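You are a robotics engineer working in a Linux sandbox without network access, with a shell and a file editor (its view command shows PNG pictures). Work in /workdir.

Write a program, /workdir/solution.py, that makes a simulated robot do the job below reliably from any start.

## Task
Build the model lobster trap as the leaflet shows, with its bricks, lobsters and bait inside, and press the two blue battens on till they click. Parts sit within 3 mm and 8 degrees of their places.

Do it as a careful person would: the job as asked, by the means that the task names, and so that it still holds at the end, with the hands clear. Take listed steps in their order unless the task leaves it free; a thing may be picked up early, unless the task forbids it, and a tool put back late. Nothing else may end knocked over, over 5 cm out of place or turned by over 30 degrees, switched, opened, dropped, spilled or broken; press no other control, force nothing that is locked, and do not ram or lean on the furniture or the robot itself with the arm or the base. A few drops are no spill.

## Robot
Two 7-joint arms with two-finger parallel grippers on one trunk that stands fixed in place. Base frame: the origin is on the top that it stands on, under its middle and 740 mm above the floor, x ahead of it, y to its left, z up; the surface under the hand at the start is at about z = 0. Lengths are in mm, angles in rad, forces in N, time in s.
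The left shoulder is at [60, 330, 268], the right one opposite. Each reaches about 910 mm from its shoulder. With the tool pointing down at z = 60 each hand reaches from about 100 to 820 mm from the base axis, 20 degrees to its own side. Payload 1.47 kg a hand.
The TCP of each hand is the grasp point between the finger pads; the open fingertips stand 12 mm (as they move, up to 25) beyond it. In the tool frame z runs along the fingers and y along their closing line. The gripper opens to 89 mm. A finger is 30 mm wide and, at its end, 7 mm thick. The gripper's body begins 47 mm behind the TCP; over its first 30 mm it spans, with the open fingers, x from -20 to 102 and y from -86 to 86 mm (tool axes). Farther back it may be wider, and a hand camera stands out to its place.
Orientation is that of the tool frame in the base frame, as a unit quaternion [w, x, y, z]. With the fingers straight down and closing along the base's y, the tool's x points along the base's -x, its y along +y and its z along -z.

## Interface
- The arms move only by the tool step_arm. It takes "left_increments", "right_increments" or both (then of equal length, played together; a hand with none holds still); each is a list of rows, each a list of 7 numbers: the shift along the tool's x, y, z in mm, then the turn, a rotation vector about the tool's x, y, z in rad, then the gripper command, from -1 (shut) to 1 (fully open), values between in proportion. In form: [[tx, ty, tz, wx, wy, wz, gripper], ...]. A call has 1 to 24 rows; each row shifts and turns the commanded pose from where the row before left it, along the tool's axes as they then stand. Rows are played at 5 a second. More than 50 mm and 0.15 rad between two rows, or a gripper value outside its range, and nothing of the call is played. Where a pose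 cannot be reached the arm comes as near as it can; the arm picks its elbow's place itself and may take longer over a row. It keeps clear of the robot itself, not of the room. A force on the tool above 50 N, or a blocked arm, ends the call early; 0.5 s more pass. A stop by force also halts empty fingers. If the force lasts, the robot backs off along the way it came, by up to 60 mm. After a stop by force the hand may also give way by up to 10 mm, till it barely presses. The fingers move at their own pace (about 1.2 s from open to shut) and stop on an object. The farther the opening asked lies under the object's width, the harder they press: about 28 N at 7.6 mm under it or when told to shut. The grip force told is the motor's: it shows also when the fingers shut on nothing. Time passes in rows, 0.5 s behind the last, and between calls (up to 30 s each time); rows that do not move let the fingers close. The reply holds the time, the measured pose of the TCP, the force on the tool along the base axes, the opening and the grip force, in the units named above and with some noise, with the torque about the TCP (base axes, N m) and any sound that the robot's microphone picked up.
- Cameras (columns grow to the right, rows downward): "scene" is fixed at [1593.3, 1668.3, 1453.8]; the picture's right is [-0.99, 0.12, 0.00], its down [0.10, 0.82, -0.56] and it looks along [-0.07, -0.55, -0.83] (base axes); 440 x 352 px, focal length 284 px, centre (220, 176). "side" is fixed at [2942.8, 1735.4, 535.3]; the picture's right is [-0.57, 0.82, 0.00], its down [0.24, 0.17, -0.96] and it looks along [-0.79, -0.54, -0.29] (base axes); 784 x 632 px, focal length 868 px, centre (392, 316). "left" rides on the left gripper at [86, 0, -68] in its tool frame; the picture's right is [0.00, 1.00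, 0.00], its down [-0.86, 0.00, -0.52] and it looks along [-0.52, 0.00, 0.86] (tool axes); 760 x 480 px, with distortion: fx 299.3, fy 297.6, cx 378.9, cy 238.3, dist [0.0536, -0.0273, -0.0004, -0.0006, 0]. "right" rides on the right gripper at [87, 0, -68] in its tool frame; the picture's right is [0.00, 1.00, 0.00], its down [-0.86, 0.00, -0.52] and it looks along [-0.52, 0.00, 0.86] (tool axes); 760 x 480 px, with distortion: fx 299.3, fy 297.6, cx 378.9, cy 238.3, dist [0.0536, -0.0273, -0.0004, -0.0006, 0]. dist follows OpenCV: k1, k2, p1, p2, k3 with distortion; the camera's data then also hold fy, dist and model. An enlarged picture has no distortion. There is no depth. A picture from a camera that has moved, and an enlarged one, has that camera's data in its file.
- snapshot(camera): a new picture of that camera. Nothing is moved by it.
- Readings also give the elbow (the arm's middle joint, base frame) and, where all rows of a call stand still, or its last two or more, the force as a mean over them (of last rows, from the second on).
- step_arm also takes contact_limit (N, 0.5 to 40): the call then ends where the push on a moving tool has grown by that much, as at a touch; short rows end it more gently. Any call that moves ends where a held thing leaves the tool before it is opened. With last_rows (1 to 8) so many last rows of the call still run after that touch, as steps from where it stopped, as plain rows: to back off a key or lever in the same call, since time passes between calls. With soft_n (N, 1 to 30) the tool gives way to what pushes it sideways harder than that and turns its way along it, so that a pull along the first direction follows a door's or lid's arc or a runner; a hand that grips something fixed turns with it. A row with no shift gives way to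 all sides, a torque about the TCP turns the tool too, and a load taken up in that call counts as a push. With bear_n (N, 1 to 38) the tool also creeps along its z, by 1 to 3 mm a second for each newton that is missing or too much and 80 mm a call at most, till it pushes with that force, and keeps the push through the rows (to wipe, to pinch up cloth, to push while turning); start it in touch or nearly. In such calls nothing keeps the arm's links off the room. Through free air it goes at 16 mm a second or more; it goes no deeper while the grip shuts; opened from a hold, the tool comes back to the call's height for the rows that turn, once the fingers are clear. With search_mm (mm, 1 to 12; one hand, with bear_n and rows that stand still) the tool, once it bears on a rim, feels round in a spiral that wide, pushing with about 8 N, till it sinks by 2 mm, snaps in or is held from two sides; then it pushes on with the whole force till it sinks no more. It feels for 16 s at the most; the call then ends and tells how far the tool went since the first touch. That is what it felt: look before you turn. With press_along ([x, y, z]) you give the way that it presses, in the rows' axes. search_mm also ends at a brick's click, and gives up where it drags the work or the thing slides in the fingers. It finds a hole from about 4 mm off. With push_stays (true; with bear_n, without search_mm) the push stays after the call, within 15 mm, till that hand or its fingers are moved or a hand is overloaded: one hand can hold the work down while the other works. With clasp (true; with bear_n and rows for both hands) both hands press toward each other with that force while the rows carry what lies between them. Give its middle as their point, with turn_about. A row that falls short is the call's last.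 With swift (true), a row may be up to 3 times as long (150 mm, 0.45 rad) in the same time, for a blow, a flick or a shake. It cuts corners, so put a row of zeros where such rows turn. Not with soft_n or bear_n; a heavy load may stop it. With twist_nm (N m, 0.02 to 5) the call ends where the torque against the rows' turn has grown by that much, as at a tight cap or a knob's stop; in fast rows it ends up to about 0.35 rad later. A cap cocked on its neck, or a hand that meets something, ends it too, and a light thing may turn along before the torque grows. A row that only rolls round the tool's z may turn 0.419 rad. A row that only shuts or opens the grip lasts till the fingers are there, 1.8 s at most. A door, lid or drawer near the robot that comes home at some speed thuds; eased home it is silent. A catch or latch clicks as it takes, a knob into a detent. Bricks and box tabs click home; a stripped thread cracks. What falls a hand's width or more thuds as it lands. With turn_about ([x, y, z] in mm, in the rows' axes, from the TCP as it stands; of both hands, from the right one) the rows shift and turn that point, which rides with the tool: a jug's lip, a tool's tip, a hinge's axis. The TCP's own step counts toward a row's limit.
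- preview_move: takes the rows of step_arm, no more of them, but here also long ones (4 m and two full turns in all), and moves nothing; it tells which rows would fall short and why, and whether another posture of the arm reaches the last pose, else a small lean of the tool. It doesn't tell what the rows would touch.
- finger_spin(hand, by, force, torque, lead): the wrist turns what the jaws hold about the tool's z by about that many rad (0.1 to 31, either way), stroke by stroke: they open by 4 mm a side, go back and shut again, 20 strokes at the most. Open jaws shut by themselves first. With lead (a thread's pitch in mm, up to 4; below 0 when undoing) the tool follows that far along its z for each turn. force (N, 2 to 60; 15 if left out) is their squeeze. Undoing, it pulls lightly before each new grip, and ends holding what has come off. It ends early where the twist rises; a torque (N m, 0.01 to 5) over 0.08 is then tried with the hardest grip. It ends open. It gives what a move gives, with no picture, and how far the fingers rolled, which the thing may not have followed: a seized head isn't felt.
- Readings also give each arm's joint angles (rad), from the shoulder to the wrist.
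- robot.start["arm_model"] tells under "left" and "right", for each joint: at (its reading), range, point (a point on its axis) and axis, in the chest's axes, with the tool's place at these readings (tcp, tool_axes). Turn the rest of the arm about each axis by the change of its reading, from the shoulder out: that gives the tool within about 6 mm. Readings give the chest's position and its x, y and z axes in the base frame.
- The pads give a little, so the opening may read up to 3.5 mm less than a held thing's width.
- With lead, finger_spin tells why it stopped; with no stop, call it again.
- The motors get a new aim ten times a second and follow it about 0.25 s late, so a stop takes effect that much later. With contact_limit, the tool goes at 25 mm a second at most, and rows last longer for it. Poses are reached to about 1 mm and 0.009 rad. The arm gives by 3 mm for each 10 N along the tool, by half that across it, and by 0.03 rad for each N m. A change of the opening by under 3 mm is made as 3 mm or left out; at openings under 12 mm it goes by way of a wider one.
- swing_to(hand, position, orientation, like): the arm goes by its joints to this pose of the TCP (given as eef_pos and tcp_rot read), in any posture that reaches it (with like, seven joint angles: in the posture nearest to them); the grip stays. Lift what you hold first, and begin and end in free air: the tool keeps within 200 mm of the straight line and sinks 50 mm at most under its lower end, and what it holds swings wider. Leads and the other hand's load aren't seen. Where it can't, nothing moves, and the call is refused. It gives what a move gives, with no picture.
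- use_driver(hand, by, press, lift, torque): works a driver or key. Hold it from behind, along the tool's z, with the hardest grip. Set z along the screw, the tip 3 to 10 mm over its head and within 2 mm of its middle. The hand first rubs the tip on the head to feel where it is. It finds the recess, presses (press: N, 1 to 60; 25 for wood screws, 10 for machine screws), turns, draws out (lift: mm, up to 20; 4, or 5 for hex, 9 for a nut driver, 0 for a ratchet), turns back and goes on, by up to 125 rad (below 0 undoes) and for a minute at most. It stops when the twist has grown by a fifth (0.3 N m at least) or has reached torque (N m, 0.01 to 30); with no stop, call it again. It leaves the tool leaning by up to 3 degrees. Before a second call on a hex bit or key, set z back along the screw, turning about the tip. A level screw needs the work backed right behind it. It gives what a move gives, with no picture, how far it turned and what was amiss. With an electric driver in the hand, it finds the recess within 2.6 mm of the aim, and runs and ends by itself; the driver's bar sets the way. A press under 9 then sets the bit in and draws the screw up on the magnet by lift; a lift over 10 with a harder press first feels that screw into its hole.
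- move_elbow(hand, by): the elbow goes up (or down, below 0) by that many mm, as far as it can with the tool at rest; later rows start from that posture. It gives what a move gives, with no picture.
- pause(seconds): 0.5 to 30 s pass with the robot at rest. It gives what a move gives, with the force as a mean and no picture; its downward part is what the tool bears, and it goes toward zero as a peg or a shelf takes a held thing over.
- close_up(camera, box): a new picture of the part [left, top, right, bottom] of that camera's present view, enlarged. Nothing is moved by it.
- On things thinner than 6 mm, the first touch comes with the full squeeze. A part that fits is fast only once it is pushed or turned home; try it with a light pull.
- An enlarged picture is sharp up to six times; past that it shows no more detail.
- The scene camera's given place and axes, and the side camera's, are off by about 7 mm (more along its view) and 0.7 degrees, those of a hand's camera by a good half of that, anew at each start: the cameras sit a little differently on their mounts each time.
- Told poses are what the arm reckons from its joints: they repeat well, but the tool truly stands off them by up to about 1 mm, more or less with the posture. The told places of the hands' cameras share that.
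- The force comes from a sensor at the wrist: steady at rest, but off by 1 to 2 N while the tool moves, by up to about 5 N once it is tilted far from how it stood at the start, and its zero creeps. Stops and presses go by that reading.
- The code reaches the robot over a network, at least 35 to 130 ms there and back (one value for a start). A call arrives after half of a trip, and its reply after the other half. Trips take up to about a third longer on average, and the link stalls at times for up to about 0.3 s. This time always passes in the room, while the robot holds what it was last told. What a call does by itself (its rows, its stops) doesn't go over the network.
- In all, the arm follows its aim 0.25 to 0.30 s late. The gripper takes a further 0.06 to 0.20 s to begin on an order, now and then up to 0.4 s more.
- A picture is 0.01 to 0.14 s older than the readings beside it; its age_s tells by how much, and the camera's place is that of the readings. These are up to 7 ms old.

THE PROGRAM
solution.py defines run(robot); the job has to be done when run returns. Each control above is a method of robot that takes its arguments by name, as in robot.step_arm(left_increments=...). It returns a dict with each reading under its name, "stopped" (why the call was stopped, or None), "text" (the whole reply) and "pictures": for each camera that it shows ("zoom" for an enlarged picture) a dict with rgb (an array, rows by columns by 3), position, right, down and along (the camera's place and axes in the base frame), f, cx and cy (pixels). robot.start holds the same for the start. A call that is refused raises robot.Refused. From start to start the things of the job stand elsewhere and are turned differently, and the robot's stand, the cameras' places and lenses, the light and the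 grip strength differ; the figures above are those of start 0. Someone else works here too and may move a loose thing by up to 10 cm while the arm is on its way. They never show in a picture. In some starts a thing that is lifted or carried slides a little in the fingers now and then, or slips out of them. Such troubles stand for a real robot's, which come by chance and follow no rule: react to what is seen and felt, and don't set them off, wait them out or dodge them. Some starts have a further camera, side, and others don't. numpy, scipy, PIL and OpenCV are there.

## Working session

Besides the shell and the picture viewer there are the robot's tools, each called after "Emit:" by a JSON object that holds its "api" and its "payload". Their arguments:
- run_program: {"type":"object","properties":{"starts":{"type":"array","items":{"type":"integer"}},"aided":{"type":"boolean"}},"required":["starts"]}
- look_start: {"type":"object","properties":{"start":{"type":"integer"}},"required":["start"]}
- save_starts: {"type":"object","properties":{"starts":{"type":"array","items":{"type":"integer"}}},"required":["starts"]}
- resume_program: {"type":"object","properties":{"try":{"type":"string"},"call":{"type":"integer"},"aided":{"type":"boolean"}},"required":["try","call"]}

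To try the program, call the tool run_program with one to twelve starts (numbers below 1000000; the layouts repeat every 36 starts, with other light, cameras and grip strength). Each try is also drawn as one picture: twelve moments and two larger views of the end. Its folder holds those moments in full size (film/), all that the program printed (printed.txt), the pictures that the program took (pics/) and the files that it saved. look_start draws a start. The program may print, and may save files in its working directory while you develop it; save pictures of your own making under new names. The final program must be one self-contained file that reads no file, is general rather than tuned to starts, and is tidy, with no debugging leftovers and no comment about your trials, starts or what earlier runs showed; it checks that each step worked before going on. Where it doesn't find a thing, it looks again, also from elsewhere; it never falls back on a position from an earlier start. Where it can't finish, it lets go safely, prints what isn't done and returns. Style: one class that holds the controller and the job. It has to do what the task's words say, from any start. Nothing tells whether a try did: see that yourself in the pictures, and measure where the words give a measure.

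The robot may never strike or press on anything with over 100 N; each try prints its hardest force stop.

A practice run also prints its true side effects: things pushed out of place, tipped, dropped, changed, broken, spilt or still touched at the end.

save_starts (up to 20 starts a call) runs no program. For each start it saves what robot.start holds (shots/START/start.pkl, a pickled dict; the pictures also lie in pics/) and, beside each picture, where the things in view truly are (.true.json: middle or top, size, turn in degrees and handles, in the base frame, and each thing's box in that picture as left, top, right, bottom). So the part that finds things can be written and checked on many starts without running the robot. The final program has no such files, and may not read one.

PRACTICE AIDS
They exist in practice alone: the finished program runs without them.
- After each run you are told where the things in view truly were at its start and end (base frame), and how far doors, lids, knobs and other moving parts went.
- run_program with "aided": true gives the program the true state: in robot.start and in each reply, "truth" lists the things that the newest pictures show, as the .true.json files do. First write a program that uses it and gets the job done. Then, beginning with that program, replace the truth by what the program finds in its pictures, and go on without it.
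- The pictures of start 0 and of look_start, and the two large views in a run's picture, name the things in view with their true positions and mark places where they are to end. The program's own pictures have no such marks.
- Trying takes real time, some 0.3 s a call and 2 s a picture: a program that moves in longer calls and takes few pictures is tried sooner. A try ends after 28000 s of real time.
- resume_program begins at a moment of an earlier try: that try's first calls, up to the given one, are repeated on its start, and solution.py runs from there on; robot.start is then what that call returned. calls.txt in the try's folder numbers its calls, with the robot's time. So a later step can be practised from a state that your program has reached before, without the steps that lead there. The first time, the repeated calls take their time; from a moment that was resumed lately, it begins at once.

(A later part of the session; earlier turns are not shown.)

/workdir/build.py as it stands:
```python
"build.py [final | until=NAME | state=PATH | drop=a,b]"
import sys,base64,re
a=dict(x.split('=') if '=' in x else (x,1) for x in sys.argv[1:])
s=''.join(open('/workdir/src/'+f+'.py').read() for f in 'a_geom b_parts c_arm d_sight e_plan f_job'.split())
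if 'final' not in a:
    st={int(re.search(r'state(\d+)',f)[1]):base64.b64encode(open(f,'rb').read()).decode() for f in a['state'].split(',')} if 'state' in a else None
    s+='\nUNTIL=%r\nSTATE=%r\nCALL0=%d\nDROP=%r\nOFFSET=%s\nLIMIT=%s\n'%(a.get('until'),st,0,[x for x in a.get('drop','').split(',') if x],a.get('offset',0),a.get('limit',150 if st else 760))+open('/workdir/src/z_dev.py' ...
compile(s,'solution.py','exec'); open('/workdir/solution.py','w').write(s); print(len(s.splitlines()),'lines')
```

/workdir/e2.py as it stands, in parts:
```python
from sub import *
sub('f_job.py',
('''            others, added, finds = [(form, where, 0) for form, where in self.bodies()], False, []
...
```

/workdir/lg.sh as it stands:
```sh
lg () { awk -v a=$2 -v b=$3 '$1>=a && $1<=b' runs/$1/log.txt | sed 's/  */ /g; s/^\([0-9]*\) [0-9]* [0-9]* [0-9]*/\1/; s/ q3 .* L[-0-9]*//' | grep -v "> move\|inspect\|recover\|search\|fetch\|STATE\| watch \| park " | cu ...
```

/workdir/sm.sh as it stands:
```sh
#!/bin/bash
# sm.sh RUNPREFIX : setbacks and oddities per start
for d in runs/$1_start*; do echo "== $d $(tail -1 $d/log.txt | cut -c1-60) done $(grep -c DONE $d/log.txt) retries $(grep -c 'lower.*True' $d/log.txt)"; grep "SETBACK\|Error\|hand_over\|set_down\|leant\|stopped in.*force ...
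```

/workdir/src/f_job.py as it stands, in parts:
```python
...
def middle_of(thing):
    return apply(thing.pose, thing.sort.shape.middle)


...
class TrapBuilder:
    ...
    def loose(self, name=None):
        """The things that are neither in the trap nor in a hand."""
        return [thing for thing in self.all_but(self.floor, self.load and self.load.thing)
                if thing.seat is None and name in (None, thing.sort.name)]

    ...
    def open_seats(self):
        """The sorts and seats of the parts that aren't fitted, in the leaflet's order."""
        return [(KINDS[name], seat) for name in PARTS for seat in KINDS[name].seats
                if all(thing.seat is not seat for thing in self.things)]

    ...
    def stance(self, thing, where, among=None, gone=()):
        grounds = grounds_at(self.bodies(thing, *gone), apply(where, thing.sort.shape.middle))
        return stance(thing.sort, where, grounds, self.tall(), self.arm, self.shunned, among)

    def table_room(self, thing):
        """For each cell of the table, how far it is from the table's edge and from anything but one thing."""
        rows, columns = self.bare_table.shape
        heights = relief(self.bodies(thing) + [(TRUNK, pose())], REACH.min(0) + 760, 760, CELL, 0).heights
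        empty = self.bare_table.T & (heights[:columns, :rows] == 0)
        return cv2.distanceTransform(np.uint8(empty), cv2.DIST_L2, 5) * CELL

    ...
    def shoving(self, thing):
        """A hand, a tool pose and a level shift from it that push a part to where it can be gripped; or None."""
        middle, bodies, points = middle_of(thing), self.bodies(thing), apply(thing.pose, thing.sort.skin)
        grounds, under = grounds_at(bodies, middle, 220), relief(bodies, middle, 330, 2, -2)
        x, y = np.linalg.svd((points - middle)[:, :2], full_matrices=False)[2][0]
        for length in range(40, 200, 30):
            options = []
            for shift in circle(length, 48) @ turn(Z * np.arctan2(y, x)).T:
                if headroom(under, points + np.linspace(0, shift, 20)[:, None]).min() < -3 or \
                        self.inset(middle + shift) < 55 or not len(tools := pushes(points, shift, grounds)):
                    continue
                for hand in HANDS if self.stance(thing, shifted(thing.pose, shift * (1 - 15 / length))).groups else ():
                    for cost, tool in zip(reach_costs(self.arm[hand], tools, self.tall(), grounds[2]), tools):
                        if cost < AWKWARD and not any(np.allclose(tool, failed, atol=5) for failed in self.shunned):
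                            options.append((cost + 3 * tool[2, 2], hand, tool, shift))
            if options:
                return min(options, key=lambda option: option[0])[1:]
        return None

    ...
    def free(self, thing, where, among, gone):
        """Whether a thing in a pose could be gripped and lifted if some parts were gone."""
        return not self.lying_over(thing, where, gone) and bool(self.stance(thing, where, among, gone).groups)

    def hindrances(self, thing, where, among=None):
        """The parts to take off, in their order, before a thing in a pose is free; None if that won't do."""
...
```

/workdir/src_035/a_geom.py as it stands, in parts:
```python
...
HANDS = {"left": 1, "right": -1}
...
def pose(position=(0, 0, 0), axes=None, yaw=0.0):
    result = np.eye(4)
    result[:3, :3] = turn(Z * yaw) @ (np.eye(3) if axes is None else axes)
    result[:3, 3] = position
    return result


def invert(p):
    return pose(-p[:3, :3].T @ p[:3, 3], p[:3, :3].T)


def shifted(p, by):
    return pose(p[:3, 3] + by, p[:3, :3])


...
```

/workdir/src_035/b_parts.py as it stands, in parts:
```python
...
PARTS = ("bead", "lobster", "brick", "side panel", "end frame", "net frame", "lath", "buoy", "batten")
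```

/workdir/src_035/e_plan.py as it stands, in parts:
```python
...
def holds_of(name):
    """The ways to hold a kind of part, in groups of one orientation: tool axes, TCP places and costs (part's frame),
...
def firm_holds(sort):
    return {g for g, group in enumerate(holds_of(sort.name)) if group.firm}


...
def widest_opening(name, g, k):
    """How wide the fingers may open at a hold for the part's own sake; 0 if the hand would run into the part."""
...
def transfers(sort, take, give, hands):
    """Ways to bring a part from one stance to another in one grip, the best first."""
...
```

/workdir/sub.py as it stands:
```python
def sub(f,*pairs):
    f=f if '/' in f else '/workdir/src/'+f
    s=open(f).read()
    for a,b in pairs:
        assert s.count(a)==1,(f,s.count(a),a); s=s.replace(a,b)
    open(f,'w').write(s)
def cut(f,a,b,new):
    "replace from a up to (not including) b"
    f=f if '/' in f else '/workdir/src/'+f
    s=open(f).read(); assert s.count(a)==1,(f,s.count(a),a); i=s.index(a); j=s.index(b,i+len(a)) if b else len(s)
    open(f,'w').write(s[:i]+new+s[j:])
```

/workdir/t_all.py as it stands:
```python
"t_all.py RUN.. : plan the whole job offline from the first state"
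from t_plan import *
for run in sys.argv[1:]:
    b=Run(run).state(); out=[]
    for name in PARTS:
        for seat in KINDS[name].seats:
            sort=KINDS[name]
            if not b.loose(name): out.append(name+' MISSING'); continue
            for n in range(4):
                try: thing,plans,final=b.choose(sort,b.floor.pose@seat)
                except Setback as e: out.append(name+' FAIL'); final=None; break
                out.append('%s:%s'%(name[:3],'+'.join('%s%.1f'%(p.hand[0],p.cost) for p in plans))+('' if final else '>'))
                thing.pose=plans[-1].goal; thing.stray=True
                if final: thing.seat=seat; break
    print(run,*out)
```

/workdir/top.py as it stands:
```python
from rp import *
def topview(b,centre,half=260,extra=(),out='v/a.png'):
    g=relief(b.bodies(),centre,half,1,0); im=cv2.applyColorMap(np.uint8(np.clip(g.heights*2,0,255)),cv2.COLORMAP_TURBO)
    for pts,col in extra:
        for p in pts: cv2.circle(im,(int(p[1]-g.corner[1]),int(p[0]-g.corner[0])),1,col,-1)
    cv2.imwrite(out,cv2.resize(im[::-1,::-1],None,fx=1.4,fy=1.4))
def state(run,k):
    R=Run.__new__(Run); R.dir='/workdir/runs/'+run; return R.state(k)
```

```bash
cd /workdir && export OPENBLAS_NUM_THREADS=1; cat > t61.py <<'EOF'
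from top import *
b=state('035_start257',290); sort,seat=b.open_seats()[0]
for t in b.loose(sort.name):
    print(t.stray,middle_of(t),(invert(b.floor.pose)@t.pose))
t=[t for t in b.loose(sort.name) if t.stray][0]
take=b.stance(t,t.pose)
for g in sorted(take.groups):
    G=holds_of(sort.name)[g]
    print(g,G.width,G.firm,G.axes[:,2],{h:(np.round(take.costs[h][g][0].min(),2),[widest_opening(sort.name,g,k) for k in np.flatnonzero(np.isfinite(take.costs[h][g][0]))][:8]) for h in HANDS})
print([(e.sort.name,e.seat is not None) for e in b.things])
print(b.hindrances(t,t.pose), b.hindrances(t,b.floor.pose@seat,firm_holds(sort)))
topview(b,middle_of(b.floor))
EOF
python t61.py; . ./lg.sh; ./sm.sh 035_start257 200 40
```

```text
True [523.72  61.56  34.2 ] [[-0.95  0.14  0.27 23.73]
 [-0.28 -0.07 -0.96 43.53]
 [-0.11 -0.99  0.11 29.47]
 [ 0.    0.    0.    1.  ]]
192 16 True [ 0. -1.  0.] {'left': (np.float64(0.19), [0, 0, 0, 0, 0, 0, 0, 0]), 'right': (np.float64(0.34), [0, 0, 0, 0, 0, 0, 0, 0])}
193 16 True [ 0. -1.  0.] {'left': (np.float64(0.19), [0, 0, 0, 0, 0, 0, 0, 0]), 'right': (np.float64(0.25), [0, 0, 0, 0, 0, 0, 0, 0])}
194 16 True [ 0.26 -0.97  0.  ] {'left': (np.float64(0.47), [0, 0, 0, 0, 0, 0, 0, 0]), 'right': (np.float64(0.62), [0, 0, 0, 0, 0, 0, 0, 0])}
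195 16 True [ 0.26 -0.97  0.  ] {'left': (np.float64(0.69), [0, 0, 0, 0, 0, 0, 0, 0]), 'right': (np.float64(0.56), [0, 0, 0, 0, 0, 0, 0, 0])}
196 16 True [ 0.5  -0.87  0.  ] {'left': (np.float64(0.78), [0, 0, 0, 0, 0, 0, 0, 0]), 'right': (np.float64(0.91), [0, 0, 0, 0, 0, 0, 0, 0])}
197 16 True [ 0.5  -0.87  0.  ] {'left': (np.float64(1.09), [0, 0, 0, 0, 0, 0, 0, 0]), 'right': (np.float64(0.91), [0, 0, 0, 0, 0, 0, 0, 0])}
212 16 True [0.5  0.87 0.  ] {'left': (np.float64(0.51), [0, 0, 0, 0, 0, 0]), 'right': (np.float64(0.89), [0, 0, 0, 0, 0, 0])}
213 16 True [0.5  0.87 0.  ] {'left': (np.float64(0.51), [0, 0, 0, 0, 0, 0]), 'right': (np.float64(0.89), [0, 0, 0, 0, 0, 0])}
214 16 True [0.26 0.97 0.  ] {'left': (np.float64(0.22), [0, 0, 0, 0, 0, 0, 0, 0]), 'right': (np.float64(0.38), [0, 0, 0, 0, 0, 0, 0, 0])}
215 16 True [0.26 0.97 0.  ] {'left': (np.float64(0.22), [0, 0, 0, 0, 0, 0, 0, 0]), 'right': (np.float64(0.38), [0, 0, 0, 0, 0, 0, 0, 0])}
216 16 True [0. 1. 0.] {'left': (np.float64(0.19), [0, 0, 0, 0, 0, 0, 0, 0]), 'right': (np.float64(0.34), [0, 0, 0, 0, 0, 0, 0, 0])}
217 16 True [0. 1. 0.] {'left': (np.float64(0.19), [0, 0, 0, 0, 0, 0, 0, 0]), 'right': (np.float64(0.25), [0, 0, 0, 0, 0, 0, 0, 0])}
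218 16 True [-0.26  0.97  0.  ] {'left': (np.float64(0.47), [0, 0, 0, 0, 0, 0, 0, 0]), 'right': (np.float64(0.62), [0, 0, 0, 0, 0, 0, 0, 0])}
219 16 True [-0.26  0.97  0.  ] {'left': (np.float64(0.69), [0, 0, 0, 0, 0, 0, 0, 0]), 'right': (np.float64(0.56), [0, 0, 0, 0, 0, 0, 0, 0])}
220 16 True [-0.5   0.87  0.  ] {'left': (np.float64(0.78), [0, 0, 0, 0, 0, 0, 0, 0]), 'right': (np.float64(0.91), [0, 0, 0, 0, 0, 0, 0, 0])}
221 16 True [-0.5   0.87  0.  ] {'left': (np.float64(1.09), [0, 0, 0, 0, 0, 0, 0, 0]), 'right': (np.float64(0.91), [0, 0, 0, 0, 0, 0, 0, 0])}
236 16 True [-0.5  -0.87  0.  ] {'left': (np.float64(0.51), [0, 0, 0, 0, 0, 0]), 'right': (np.float64(0.89), [0, 0, 0, 0, 0, 0])}
237 16 True [-0.5  -0.87  0.  ] {'left': (np.float64(0.51), [0, 0, 0, 0, 0, 0]), 'right': (np.float64(0.89), [0, 0, 0, 0, 0, 0])}
238 16 True [-0.26 -0.97  0.  ] {'left': (np.float64(0.22), [0, 0, 0, 0, 0, 0, 0, 0]), 'right': (np.float64(0.38), [0, 0, 0, 0, 0, 0, 0, 0])}
239 16 True [-0.26 -0.97  0.  ] {'left': (np.float64(0.22), [0, 0, 0, 0, 0, 0, 0, 0]), 'right': (np.float64(0.38), [0, 0, 0, 0, 0, 0, 0, 0])}
[('floor', False), ('leaflet', False), ('brick', True), ('batten', False), ('lobster', True), ('lath', False), ('buoy', False), ('batten', False), ('lobster', True), ('lath', False), ('end frame', True), ('lath', False), ('side panel', True), ('net frame', False), ('side panel', True), ('bead', True), ('lath', False), ('tray', False), ('tray', False), ('brick', True), ('end frame', False)]
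[] []
== runs/035_start257_start*  done  retries 
tail: cannot open 'runs/035_start257_start*/log.txt' for reading: No such file or directory
grep: runs/035_start257_start*/log.txt: No such file or directory
grep: runs/035_start257_start*/log.txt: No such file or directory
grep: runs/035_start257_start*/log.txt: No such file or directory
```

View /workdir/v/a.png

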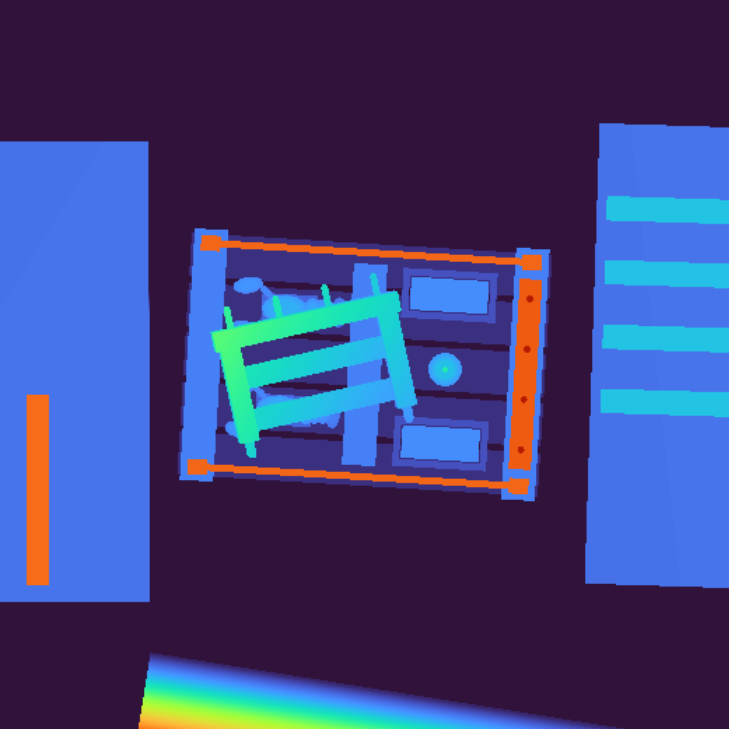

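```bash
cd /workdir && export OPENBLAS_NUM_THREADS=1; grep -h "^def finger_solids" -B22 -A32 src/*.py; cat >> t61.py <<'EOF'
for g in (192,214,216):
    G=holds_of(sort.name)[g]; print(g,[(tuple(G.places[k].round()),widest_opening(sort.name,g,k),np.isfinite(take.costs['left'][g][0][k])) for k in range(len(G.places)) if abs(G.places[k][0])<5])
t0=time.time()
for name in PARTS:
    H=holds_of(name); print(name,len(H),sum(len(G.places) for G in H))
print(sum(widest_opening('end frame',3,k)>0 for k in range(len(holds_of('end frame')[3].places))),len(holds_of('end frame')[3].places),time.time()-t0)
EOF
python t61.py | tail -13 | sed 's/np.float64//g; s/np\.//g'
```

```text
# ---------------------------------------------------------------- the gripper (tool axes) and the arm

OPEN = 88.8
CAMERA = pose((86.5, 0, -68), turn(Y * -0.544) @ turn(Z * np.pi / 2))


def tip_depth(gap):
    """How far the fingertips stand beyond the TCP."""
    return np.sqrt(55 ** 2 - (gap / 2 - 9) ** 2) - 30


@lru_cache(maxsize=64)
def finger_solids(gap, opened):
    """The two fingers, with the room they sweep between two openings."""
    inner, outer, low, high = gap / 2, opened / 2, tip_depth(gap), tip_depth(opened)
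    solids = []
    for side in SIDES:
        outline = [(x, side * y, z) for y in (inner, outer + 7.5)
                   for x, z in ((-16, high - 45), (16, high - 45), (-16, low - 2.5), (16, low - 2.5), (-13.5, low),
                                (13.5, low))]
        solids += [solid(outline), box((-9, 9), (side * (inner + 7), side * (outer + 14.5)), (high - 45, low - 7.5))]
    return solids


@lru_cache(maxsize=64)
def body_solids(gap):
    half, tip = gap / 2, tip_depth(gap)
    knuckle = min(half + 47, 86)
    housing = solid([(a * x, b * y, z) for a in SIDES for b in SIDES for x, y, z in ((23, 50, -44), (39, 47, -150))])
    solids = [housing, box((-56, -28), (-20, 20), (-120, -78)), lathe(0, 0, [(42, -185), (42, -150)], 10)]
    for side in SIDES:
        solids.append(solid([(x, side * y, z) for x in (-7, 7) for y, z in (
            (half + 14, tip - 38), (knuckle, tip - 64), (knuckle, tip - 82), (45, -90), (half + 8, tip - 50))]))
        solids.append(solid([(x, side * y, z) for x in (-15, 15) for y, z in (
            (half + 2, tip - 44), (half + 19, tip - 39), (half + 22, tip - 52), (32, -58), (9, -50))]))
    return solids


CAMERA_SOLIDS = [solid(apply(CAMERA, box((-14, 14), (-13, 13), (-26, 0)).corners) - X * 7),
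                 solid([(x, y, z + dz) for x, z in ((78, -88), (33, -120)) for y in (-6, 6) for dz in (-6, 6)])]
CAMERA_SHAPE = shape(CAMERA_SOLIDS)


@lru_cache(maxsize=64)
def hand_shape(gap):
192 [(((0.0), (22.0), (45.0)), 0, True_), (((0.0), (21.0), (45.0)), 0, True_), (((0.0), (20.0), (45.0)), 0, True_), (((0.0), (19.0), (45.0)), 0, True_)]
214 [(((3.0), (-21.0), (45.0)), 0, True_), (((-5.0), (-18.0), (45.0)), 0, True_), (((3.0), (-20.0), (45.0)), 0, True_), (((-5.0), (-17.0), (45.0)), 0, True_), (((3.0), (-19.0), (45.0)), 0, True_), (((-4.0), (-16.0), (45.0)), 0, True_), (((3.0), (-18.0), (45.0)), 0, True_), (((-4.0), (-15.0), (45.0)), 0, True_), (((4.0), (-18.0), (45.0)), 0, True_), (((-4.0), (-14.0), (45.0)), 0, True_), (((4.0), (-17.0), (45.0)), 0, True_), (((-4.0), (-14.0), (45.0)), 0, True_), (((4.0), (-16.0), (45.0)), 0, True_)]
216 [(((-0.0), (-22.0), (45.0)), 0, True_), (((-0.0), (-21.0), (45.0)), 0, True_), (((-0.0), (-20.0), (45.0)), 0, True_), (((-0.0), (-19.0), (45.0)), 0, True_)]
bead 48 3240
lobster 384 27824
brick 144 18912
side panel 240 28530
end frame 240 25204
net frame 240 31820
lath 144 17496
buoy 48 3976
batten 144 17698
0 161 0.8241209983825684
```

```bash
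cd /workdir && export OPENBLAS_NUM_THREADS=1; cat > e3.py <<'EOF'
from sub import *
sub('f_job.py',
('''    def table_room(self, thing):
''','''    def grippable(self, thing, where, among=None, gone=()):
        there = self.stance(thing, where, among, gone)
        return any(transfers(thing.sort, there, there, HANDS))

    def table_room(self, thing):
'''),
("self.stance(thing, shifted(thing.pose, shift * (1 - 15 / length))).groups else","self.grippable(thing, shifted(thing.pose, shift * (1 - 15 / length))) else"),
("bool(self.stance(thing, where, among, gone).groups)","self.grippable(thing, where, among, gone)"))
EOF
python e3.py; python t_fetch.py 035_start257 290
```

```text
290 | end frame | 45.3s | pick side panel@[ 0. 80. 54.] left c0.39 w5 tilt0 close1 out[0. 0. 0.] | down [398. 548.  21.] z[ 0.   -0.32  0.95] | pick end frame@[35.  2. 34.] left c1.40 w16 tilt9 close1 out[0. 0. 0.] | down [438. 570.  66.] z[ 0.   -0.83 -0.56]
```

```bash
cd /workdir && sed -n 843,1110p src/f_job.py
```

```text
    def faces(self, hand, point):
        """Whether a hand's camera has a point well in view."""
        x, y, z = apply(invert(self.aim[hand] @ CAMERA), point)
        return abs(x) < 0.4 * z and -0.3 * z < y < 0.22 * z and z < 600 and self.gap(hand) > 80

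    def watch(self, hand, sort, goal, hold):
        """Puts a hand's camera where it tells most about a part that the other hand holds over its goal.
        Tells whether there is such a place."""
        worker, point, tool = other(hand), apply(goal, sort.shape.middle), goal @ hold
        stops = [shifted(tool, Z * z) for z in (0, 60, 130)]
        if not self.load:
            raised = shifted(self.aim[worker], Z * 70)
            stops += list(thinned(np.array([raised] + glide(raised, stops[-1], 100)), 6))
        joints = np.vstack([clear_postures(self.arm[worker], np.array(stops), self.tall())[0], self.joints(worker)])
        others = self.balls(worker, joints).reshape(-1, 4)
        tools, joints, room = self.viewpoints(hand, point, (330, 390, 470, 560), (35, 50), others)
        efforts = np.abs(joints - self.joints(hand)).max(1) / 25 + np.maximum(0, 0.5 - room)
        if self.faces(hand, point) and ball_gap(self.balls(hand, self.joints(hand)[None]), others)[0] > 30:
            tools, efforts = np.concatenate([tools, self.aim[hand][None]]), np.r_[efforts, -0.15]
        if not len(tools):
            return False
        efforts += sum(np.linalg.norm((tools - failed)[:, :3, 3], axis=1) < 100 for failed in self.shunned)
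        part, tool = (shifted(each, Z * (sort.entry + 8)) for each in (goal, tool))
        screens = [(hand_shape(self.gap(worker)), tool, 1.5), (CAMERA_SHAPE, tool, 3)] + self.screens(point)
        known = np.linalg.inv(held_doubt(sort, tool, invert(hold), 3, 2))
        known = known.T @ known + insight(sort.shape, part, (tool @ CAMERA)[:3, 3], screens)
        doubts = [level_variance(sort.shape, known + insight(sort.shape, part, eye, screens))
                  for eye in (tools @ CAMERA)[:, :3, 3]]
        best = np.argmin(0.5 * np.log(doubts) + efforts)
        if best < len(joints):
            self.opening[hand] = OPEN
            with self.trying(tools[best]):
                self.travel(hand, tools[best], False)
        return True

    def fit_trap(self, views, shift, start):
        others = self.screens(start[:3, 3], *self.built())
        if self.load:
            others.append((self.load.thing.sort.shape, self.tool(self.load.hand) @ self.load.pose, 2))
        sigma = doubt(start, shift, min(shift, 1), shift / 200, min(shift, 1) / 300, self.assembly.middle)
        return fit_pose(self.assembly, start, views, others, sigma)

    def fit_load(self, views):
        """Measures how the part sits between the fingers, and tells whether the views show it."""
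        load, tool = self.load, self.tool(self.load.hand)
        sort, screens, best = load.thing.sort, self.screens(tool[:3, 3]), None
        for slide, aside in ((0.7, 0.9), (4, 1.2), (12, 8)):
            if best is None or slide < 10 or grade(best) < SURE:
                sigma = held_doubt(sort, tool, load.pose, slide, aside)
                fit = fit_pose(sort.shape, tool @ load.pose, views, screens, sigma)
                best = fit if best is None or grade(fit) > grade(best) + 0.04 else best
        if grade(best) > SEEN:
            load.pose = invert(tool) @ best.pose
        return grade(best) > SEEN

    def link_views(self, views):
        """Fits the trap in the views of both hands. Gives the move that makes them agree, and the trap's pose."""
        second = self.fit_trap(views[1:], 4, self.floor.pose)
        first = self.fit_trap(views[:1], 2, second.pose)
        if min(first.share, second.share) < 0.3:
            raise Setback("the trap isn't where it was")
        link = first.pose @ invert(second.pose)
        views[1].pose = link @ views[1].pose
        self.move_floor(first.pose)
        return link, first.pose

    def release(self):
        load, self.load = self.load, None
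        load.thing.pose = self.tool(load.hand) @ load.pose
        self.focus = middle_of(load.thing)
        self.set_fingers(load.hand, slack_opening(load.width))
        self.retreat(load.hand)

    def set_down(self, goal):
        """Lowers the carried part onto a place till it touches, and lets it go."""
        hand, tool = self.load.hand, goal @ invert(self.load.pose)
        self.hover(hand, tool)
        if self.feel_to(hand, shifted(tool, Z * 14)):
            self.feel_to(hand, shifted(tool, -Z * 1.5), 2.5, 4)
        self.release()

    def put_back(self):
        """Sets the carried part down where it came from or, if the arm can't get there, on a free spot."""
        load = self.load
        spots = self.free_spots(load.thing, load.origin[:3, :3], self.table_room(load.thing), [load.hand])
        for where in [load.origin] + [where for where, _ in spots]:
            with suppress(NoWay):
                return self.set_down(where)
        raise NoWay(f"there is no place to put the {load.thing.sort.name} down")

    def insert(self):
        """Lowers the carried part into its seat, steering by both cameras, and lets it go."""
        load, self.focus = self.load, middle_of(self.floor)
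        hand, thing, sort, seat = load.hand, load.thing, load.thing.sort, load.goal
        load.tries += 1
        self.hover(hand, self.floor.pose @ seat @ invert(load.pose))
        if not self.watch(other(hand), sort, self.floor.pose @ seat, invert(load.pose)):
            raise Setback("there is no place to watch from")
        thing.pose = self.tool(hand) @ load.pose
        points = np.vstack([corners_of(thing, 15), corners_of(self.floor, 15)])
        views = [self.look(each, points) for each in (hand, other(hand))]
        link, trap = self.link_views(views)
        if not self.fit_load(views):
            raise Setback(f"the {sort.name} isn't to be seen in the hand")
        for attempt in range(3):
            if not self.feel_to(hand, shifted(trap @ seat @ invert(load.pose), Z * (sort.entry + 8))):
                raise Setback(f"something is in the way of the {sort.name}")
            thing.pose = self.tool(hand) @ load.pose
            points = np.vstack([corners_of(thing, 30), corners_of(Record(sort=sort, pose=trap @ seat), 50)])
            views = [self.look(each, points) for each in (hand, other(hand))]
            views[1].pose = link @ views[1].pose
            fit = self.fit_trap(views, 1.5, trap)
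            if fit.share < 0.3 or not self.fit_load(views):
                raise Setback(f"the {sort.name} or the trap has moved")
            trap = fit.pose
            self.move_floor(trap)
            if self.lower(trap @ seat @ invert(load.pose), attempt > 0 and load.tries == 1):
                return self.release()
        self.shunned.append(self.aim[other(hand)])
        raise Setback(f"the {sort.name} doesn't go into its seat")

    def lower(self, goal, feel_round):
        """Brings the tool down to a pose and tells whether the carried part has gone home; if not, it is eased off."""
        hand, sort = self.load.hand, self.load.thing.sort

        def short():
            return self.tool(hand)[2, 3] - goal[2, 3]

        self.feel_to(hand, shifted(goal, Z * (sort.entry + 2.5)), 2.5)
        self.feel_to(hand, shifted(goal, -Z * 1.5), 2.5, 6)
        if feel_round and short() > NEARLY_HOME:
            self.send(hand, np.zeros((4, 6)), bear_n=8, search_mm=3, press_along=(-goal[2, :3]).tolist())
            self.aim[hand] = self.tool(hand)
        if (3.5 if sort.name == "batten" else 1.5) < short() < sort.entry - 2:
            self.feel_to(hand, shifted(goal, -Z * 14), 1.5, 12)
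        if short() < NEARLY_HOME:
            return True
        self.play(hand, glide(self.aim[hand], shifted(self.aim[hand], Z * 5), 2.5))
        return False

    def confirm(self, hand, thing, seat):
        """Checks with both cameras that a part sits in its seat."""
        sort = thing.sort
        thing.pose = self.floor.pose @ seat
        views = [self.look(each, corners_of(thing, 70)) for each in (hand, other(hand))]
        start = self.link_views(views)[1] @ seat
        fit = self.fit_seated(thing, start, views)
        thing.pose = fit.pose
        if grade(fit) < SEEN or not seated(sort, fit.pose, start):
            raise Setback(f"the {sort.name} doesn't sit in its seat")

    def press(self, batten):
        """Presses on a batten with the shut fingertips, ever harder, till it clicks."""
        self.focus, along = middle_of(batten), batten.pose[:3, 0]
        tools = np.array([pose(self.focus + Z * (5 + tip_depth(0)), DOWN, np.arctan2(along[1], along[0]) + half)
                          for half in (0, np.pi)])
        ground = grounds_at(self.bodies(), self.focus)[2]
        costs = {(hand, k): cost + np.linalg.norm((self.aim[hand] - tools[k]) / (1, 1, 1, 100))
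                 for hand in HANDS for k, cost in enumerate(reach_costs(self.arm[hand], tools, self.tall(), ground))}
        hand, k = min(costs, key=costs.get)
        self.set_fingers(hand, 0)
        self.hover(hand, tools[k], 16)
        self.feel_to(hand, shifted(tools[k], Z * 5))
        self.feel_to(hand, shifted(tools[k], -Z * 14), 2, 6)
        for _ in range(14):
            force, astray = np.linalg.norm(self.readings[hand + "_ft_force"]), (self.tool(hand) - tools[k])[:3, 3]
            if self.clicked or force > HARDEST or np.linalg.norm(astray) > 6:
                break
            self.play(hand, [shifted(self.aim[hand], -astray * (0.5, 0.5, 0) - Z * 3)] * 2)
        self.play(hand, glide(self.aim[hand], shifted(self.tool(hand), Z * 10), 5))
        self.rise(hand)
        if not self.clicked:
            if force > HARDEST:  # it may lie on its wrong face, so it is taken as upside down from here on
                batten.sort = SIDED_BATTEN
                batten.pose = min(like_poses(KINDS["batten"], batten.pose), key=lambda each: each[2, 2])
            raise Setback("the batten doesn't click")

    # ------------------------------------------------------------ the job

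    def secure(self, thing, seat):
        """Takes a part that sits in a seat as fitted, a batten once it is pressed home."""
        if thing.sort.name == "batten" and not self.clicked:
            self.press(thing)
        self.set_seat(thing, seat)
        self.clicked, self.shunned = False, []

    def advance(self):
        """Makes the next move toward the finished trap."""
        if not self.load:
            for (sort, seat), thing in product(self.open_seats(), self.loose()):
                if thing.sort.name == sort.name and seated(thing.sort, thing.pose, self.floor.pose @ seat):
                    self.secure(thing, seat)
            for sort, seat in self.open_seats()[:1]:
                self.search(sort.name)
                self.fetch(sort, seat)
        if load := self.load:
            self.insert()
            if not (load.thing.sort.name == "batten" and self.clicked):
                self.confirm(load.hand, load.thing, load.seat)
            self.secure(load.thing, load.seat)
        if self.jostled:
            self.review(middle_of(self.floor))
            self.jostled = False

    def clear_hands(self, keep):
        """Brings both hands up; a carried part goes back over where it came from, and down unless it is kept."""
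        for hand in sorted(HANDS, key=self.carries):
            self.aim[hand] = self.tool(hand)
            self.rise(hand) if self.carries(hand) else self.retreat(hand)
        if self.load and keep:
            with suppress(NoWay):
                self.travel(self.load.hand, self.lifted(self.load.hand, self.load.origin @ invert(self.load.pose)))
        elif self.load:
            trouble = self.focus
            self.put_back()
            self.review(self.focus)
            self.focus = trouble

    def recover(self):
        """Clears the hands after a setback and looks at what has come of it."""
        self.jostled = bool(self.fitted())
        self.clear_hands(self.load is not None and self.load.seat is not None and self.load.tries < 3)
        if self.bare_table is not None:
            self.review(self.focus)
        if self.load and self.load.seat is not self.open_seats()[0][1]:
            self.clear_hands(False)

    def persist(self, action, *arguments):
        """Tries an action again and again, with a fresh look after each setback."""
        trouble = None
        for _ in range(ATTEMPTS):
            try:
                if trouble:
                    self.recover()
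                return action(*arguments)
            except (Setback, *MISCALCULATIONS) as setback:
                trouble = setback
        raise DeadEnd(str(trouble))

    def stand_back(self):
        self.clear_hands(False)
        for hand in HANDS:
            self.opening[hand] = OPEN
            self.park(hand)

    def build(self):
        """Does the whole job, or as much of it as can be done, and leaves the hands empty and clear."""
        try:
            self.persist(self.survey)
            for _ in range(MOVES):
                self.persist(self.advance)
                if not self.open_seats():
                    break
            else:
                raise DeadEnd("the parts don't come to lie so that they can be fitted")
        except DeadEnd as reason:
            print(f"Stopped because {reason}. Not fitted: {', '.join(sort.name for sort, _ in self.open_seats())}.")
        try:
            self.persist(self.stand_back)
        except DeadEnd as reason:
            print(f"The hands couldn't be parked because {reason}.")


def run(robot):
    TrapBuilder(robot).build()
```

```bash
cd /workdir && export OPENBLAS_NUM_THREADS=1; python build.py drop=3 limit=900; awk 'length>120' src/[a-f]_*.py; sed -i 's/try: thing,plans,final=b.choose(sort,b.floor.pose@seat)/try: thing,plans,final=b.choose(sort,b.floor.pose@seat) or 1\/0/; s/except Setback as e: out/except ZeroDivisionError as e: out/' t_all.py; (python t_all.py 034_start217 034_start218 034_start219 > v/a0.txt 2>&1 &  python t_all.py 034_start222 034_start231 034_start239 > v/a1.txt 2>&1; wait); cat v/a0.txt v/a1.txt
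```

```text
2653 lines
034_start217 bea:l0.2 lob:l0.2 lob:l0.2 bri:l1.1 bri:l1.4 sid:r0.1 sid:r0.3 end:l0.3 end:l0.1 net:l0.1 lat:r0.7 lat:r0.8 lat:r0.8 lat:r0.8 buo:l0.3 bat:l0.7 bat:l0.8
034_start218 bea:l0.5 lob:l0.2 lob:l0.2 bri:l1.1 bri:l2.0 sid:r0.4 sid:r0.1 end:l0.6 end:l0.1 net:l0.2 lat:r1.6 lat:r1.2 lat:r1.0 lat:r1.1 buo:l0.4 bat:l0.8 bat:l0.3
034_start219 bea:r1.3 lob:l0.2 lob:l0.9 bri:l2.0 bri:l3.4> bri:l1.1 sid:r0.4 sid:r0.5 end:r0.3 end:r0.7 net:r0.5 lat:r2.2 lat:l3.4 lat:l3.6 lat:l4.9+r1.9+l3.1 buo:l1.9 bat:r2.2 bat:r4.3
034_start222 bea:l0.2 lob:l0.2 lob:l0.2 bri:l1.1 bri:l1.2 sid:r0.0 sid:r1.1 end:l0.1 end:l0.7 net:l0.1 lat:r0.6 lat:r0.7 lat:r0.8 lat:r0.9 buo:l0.3> buo:l2.4 bat:l0.4 bat:l0.7
034_start231 bea:l0.2 lob:l0.2 lob:l0.2 bri:l1.2 bri:l2.8> bri:l1.5 sid:l0.8 sid:r0.2 end:l0.3 end:l0.1 net:l0.1 lat:r1.3 lat:r0.9 lat:r1.2 lat:r1.4 buo:l0.3> buo:l2.3 bat:l0.6 bat:l0.6
034_start239 bea:r1.3 lob:l0.3 lob:l1.0 bri:l1.2 bri:l1.9 sid:r0.2 sid:r0.0 end:l0.2 end:r0.6 net:l0.5 lat:r0.7 lat:r0.8 lat:r1.6 lat:l2.9 buo:l1.9 bat:r2.5 bat:r4.1
```

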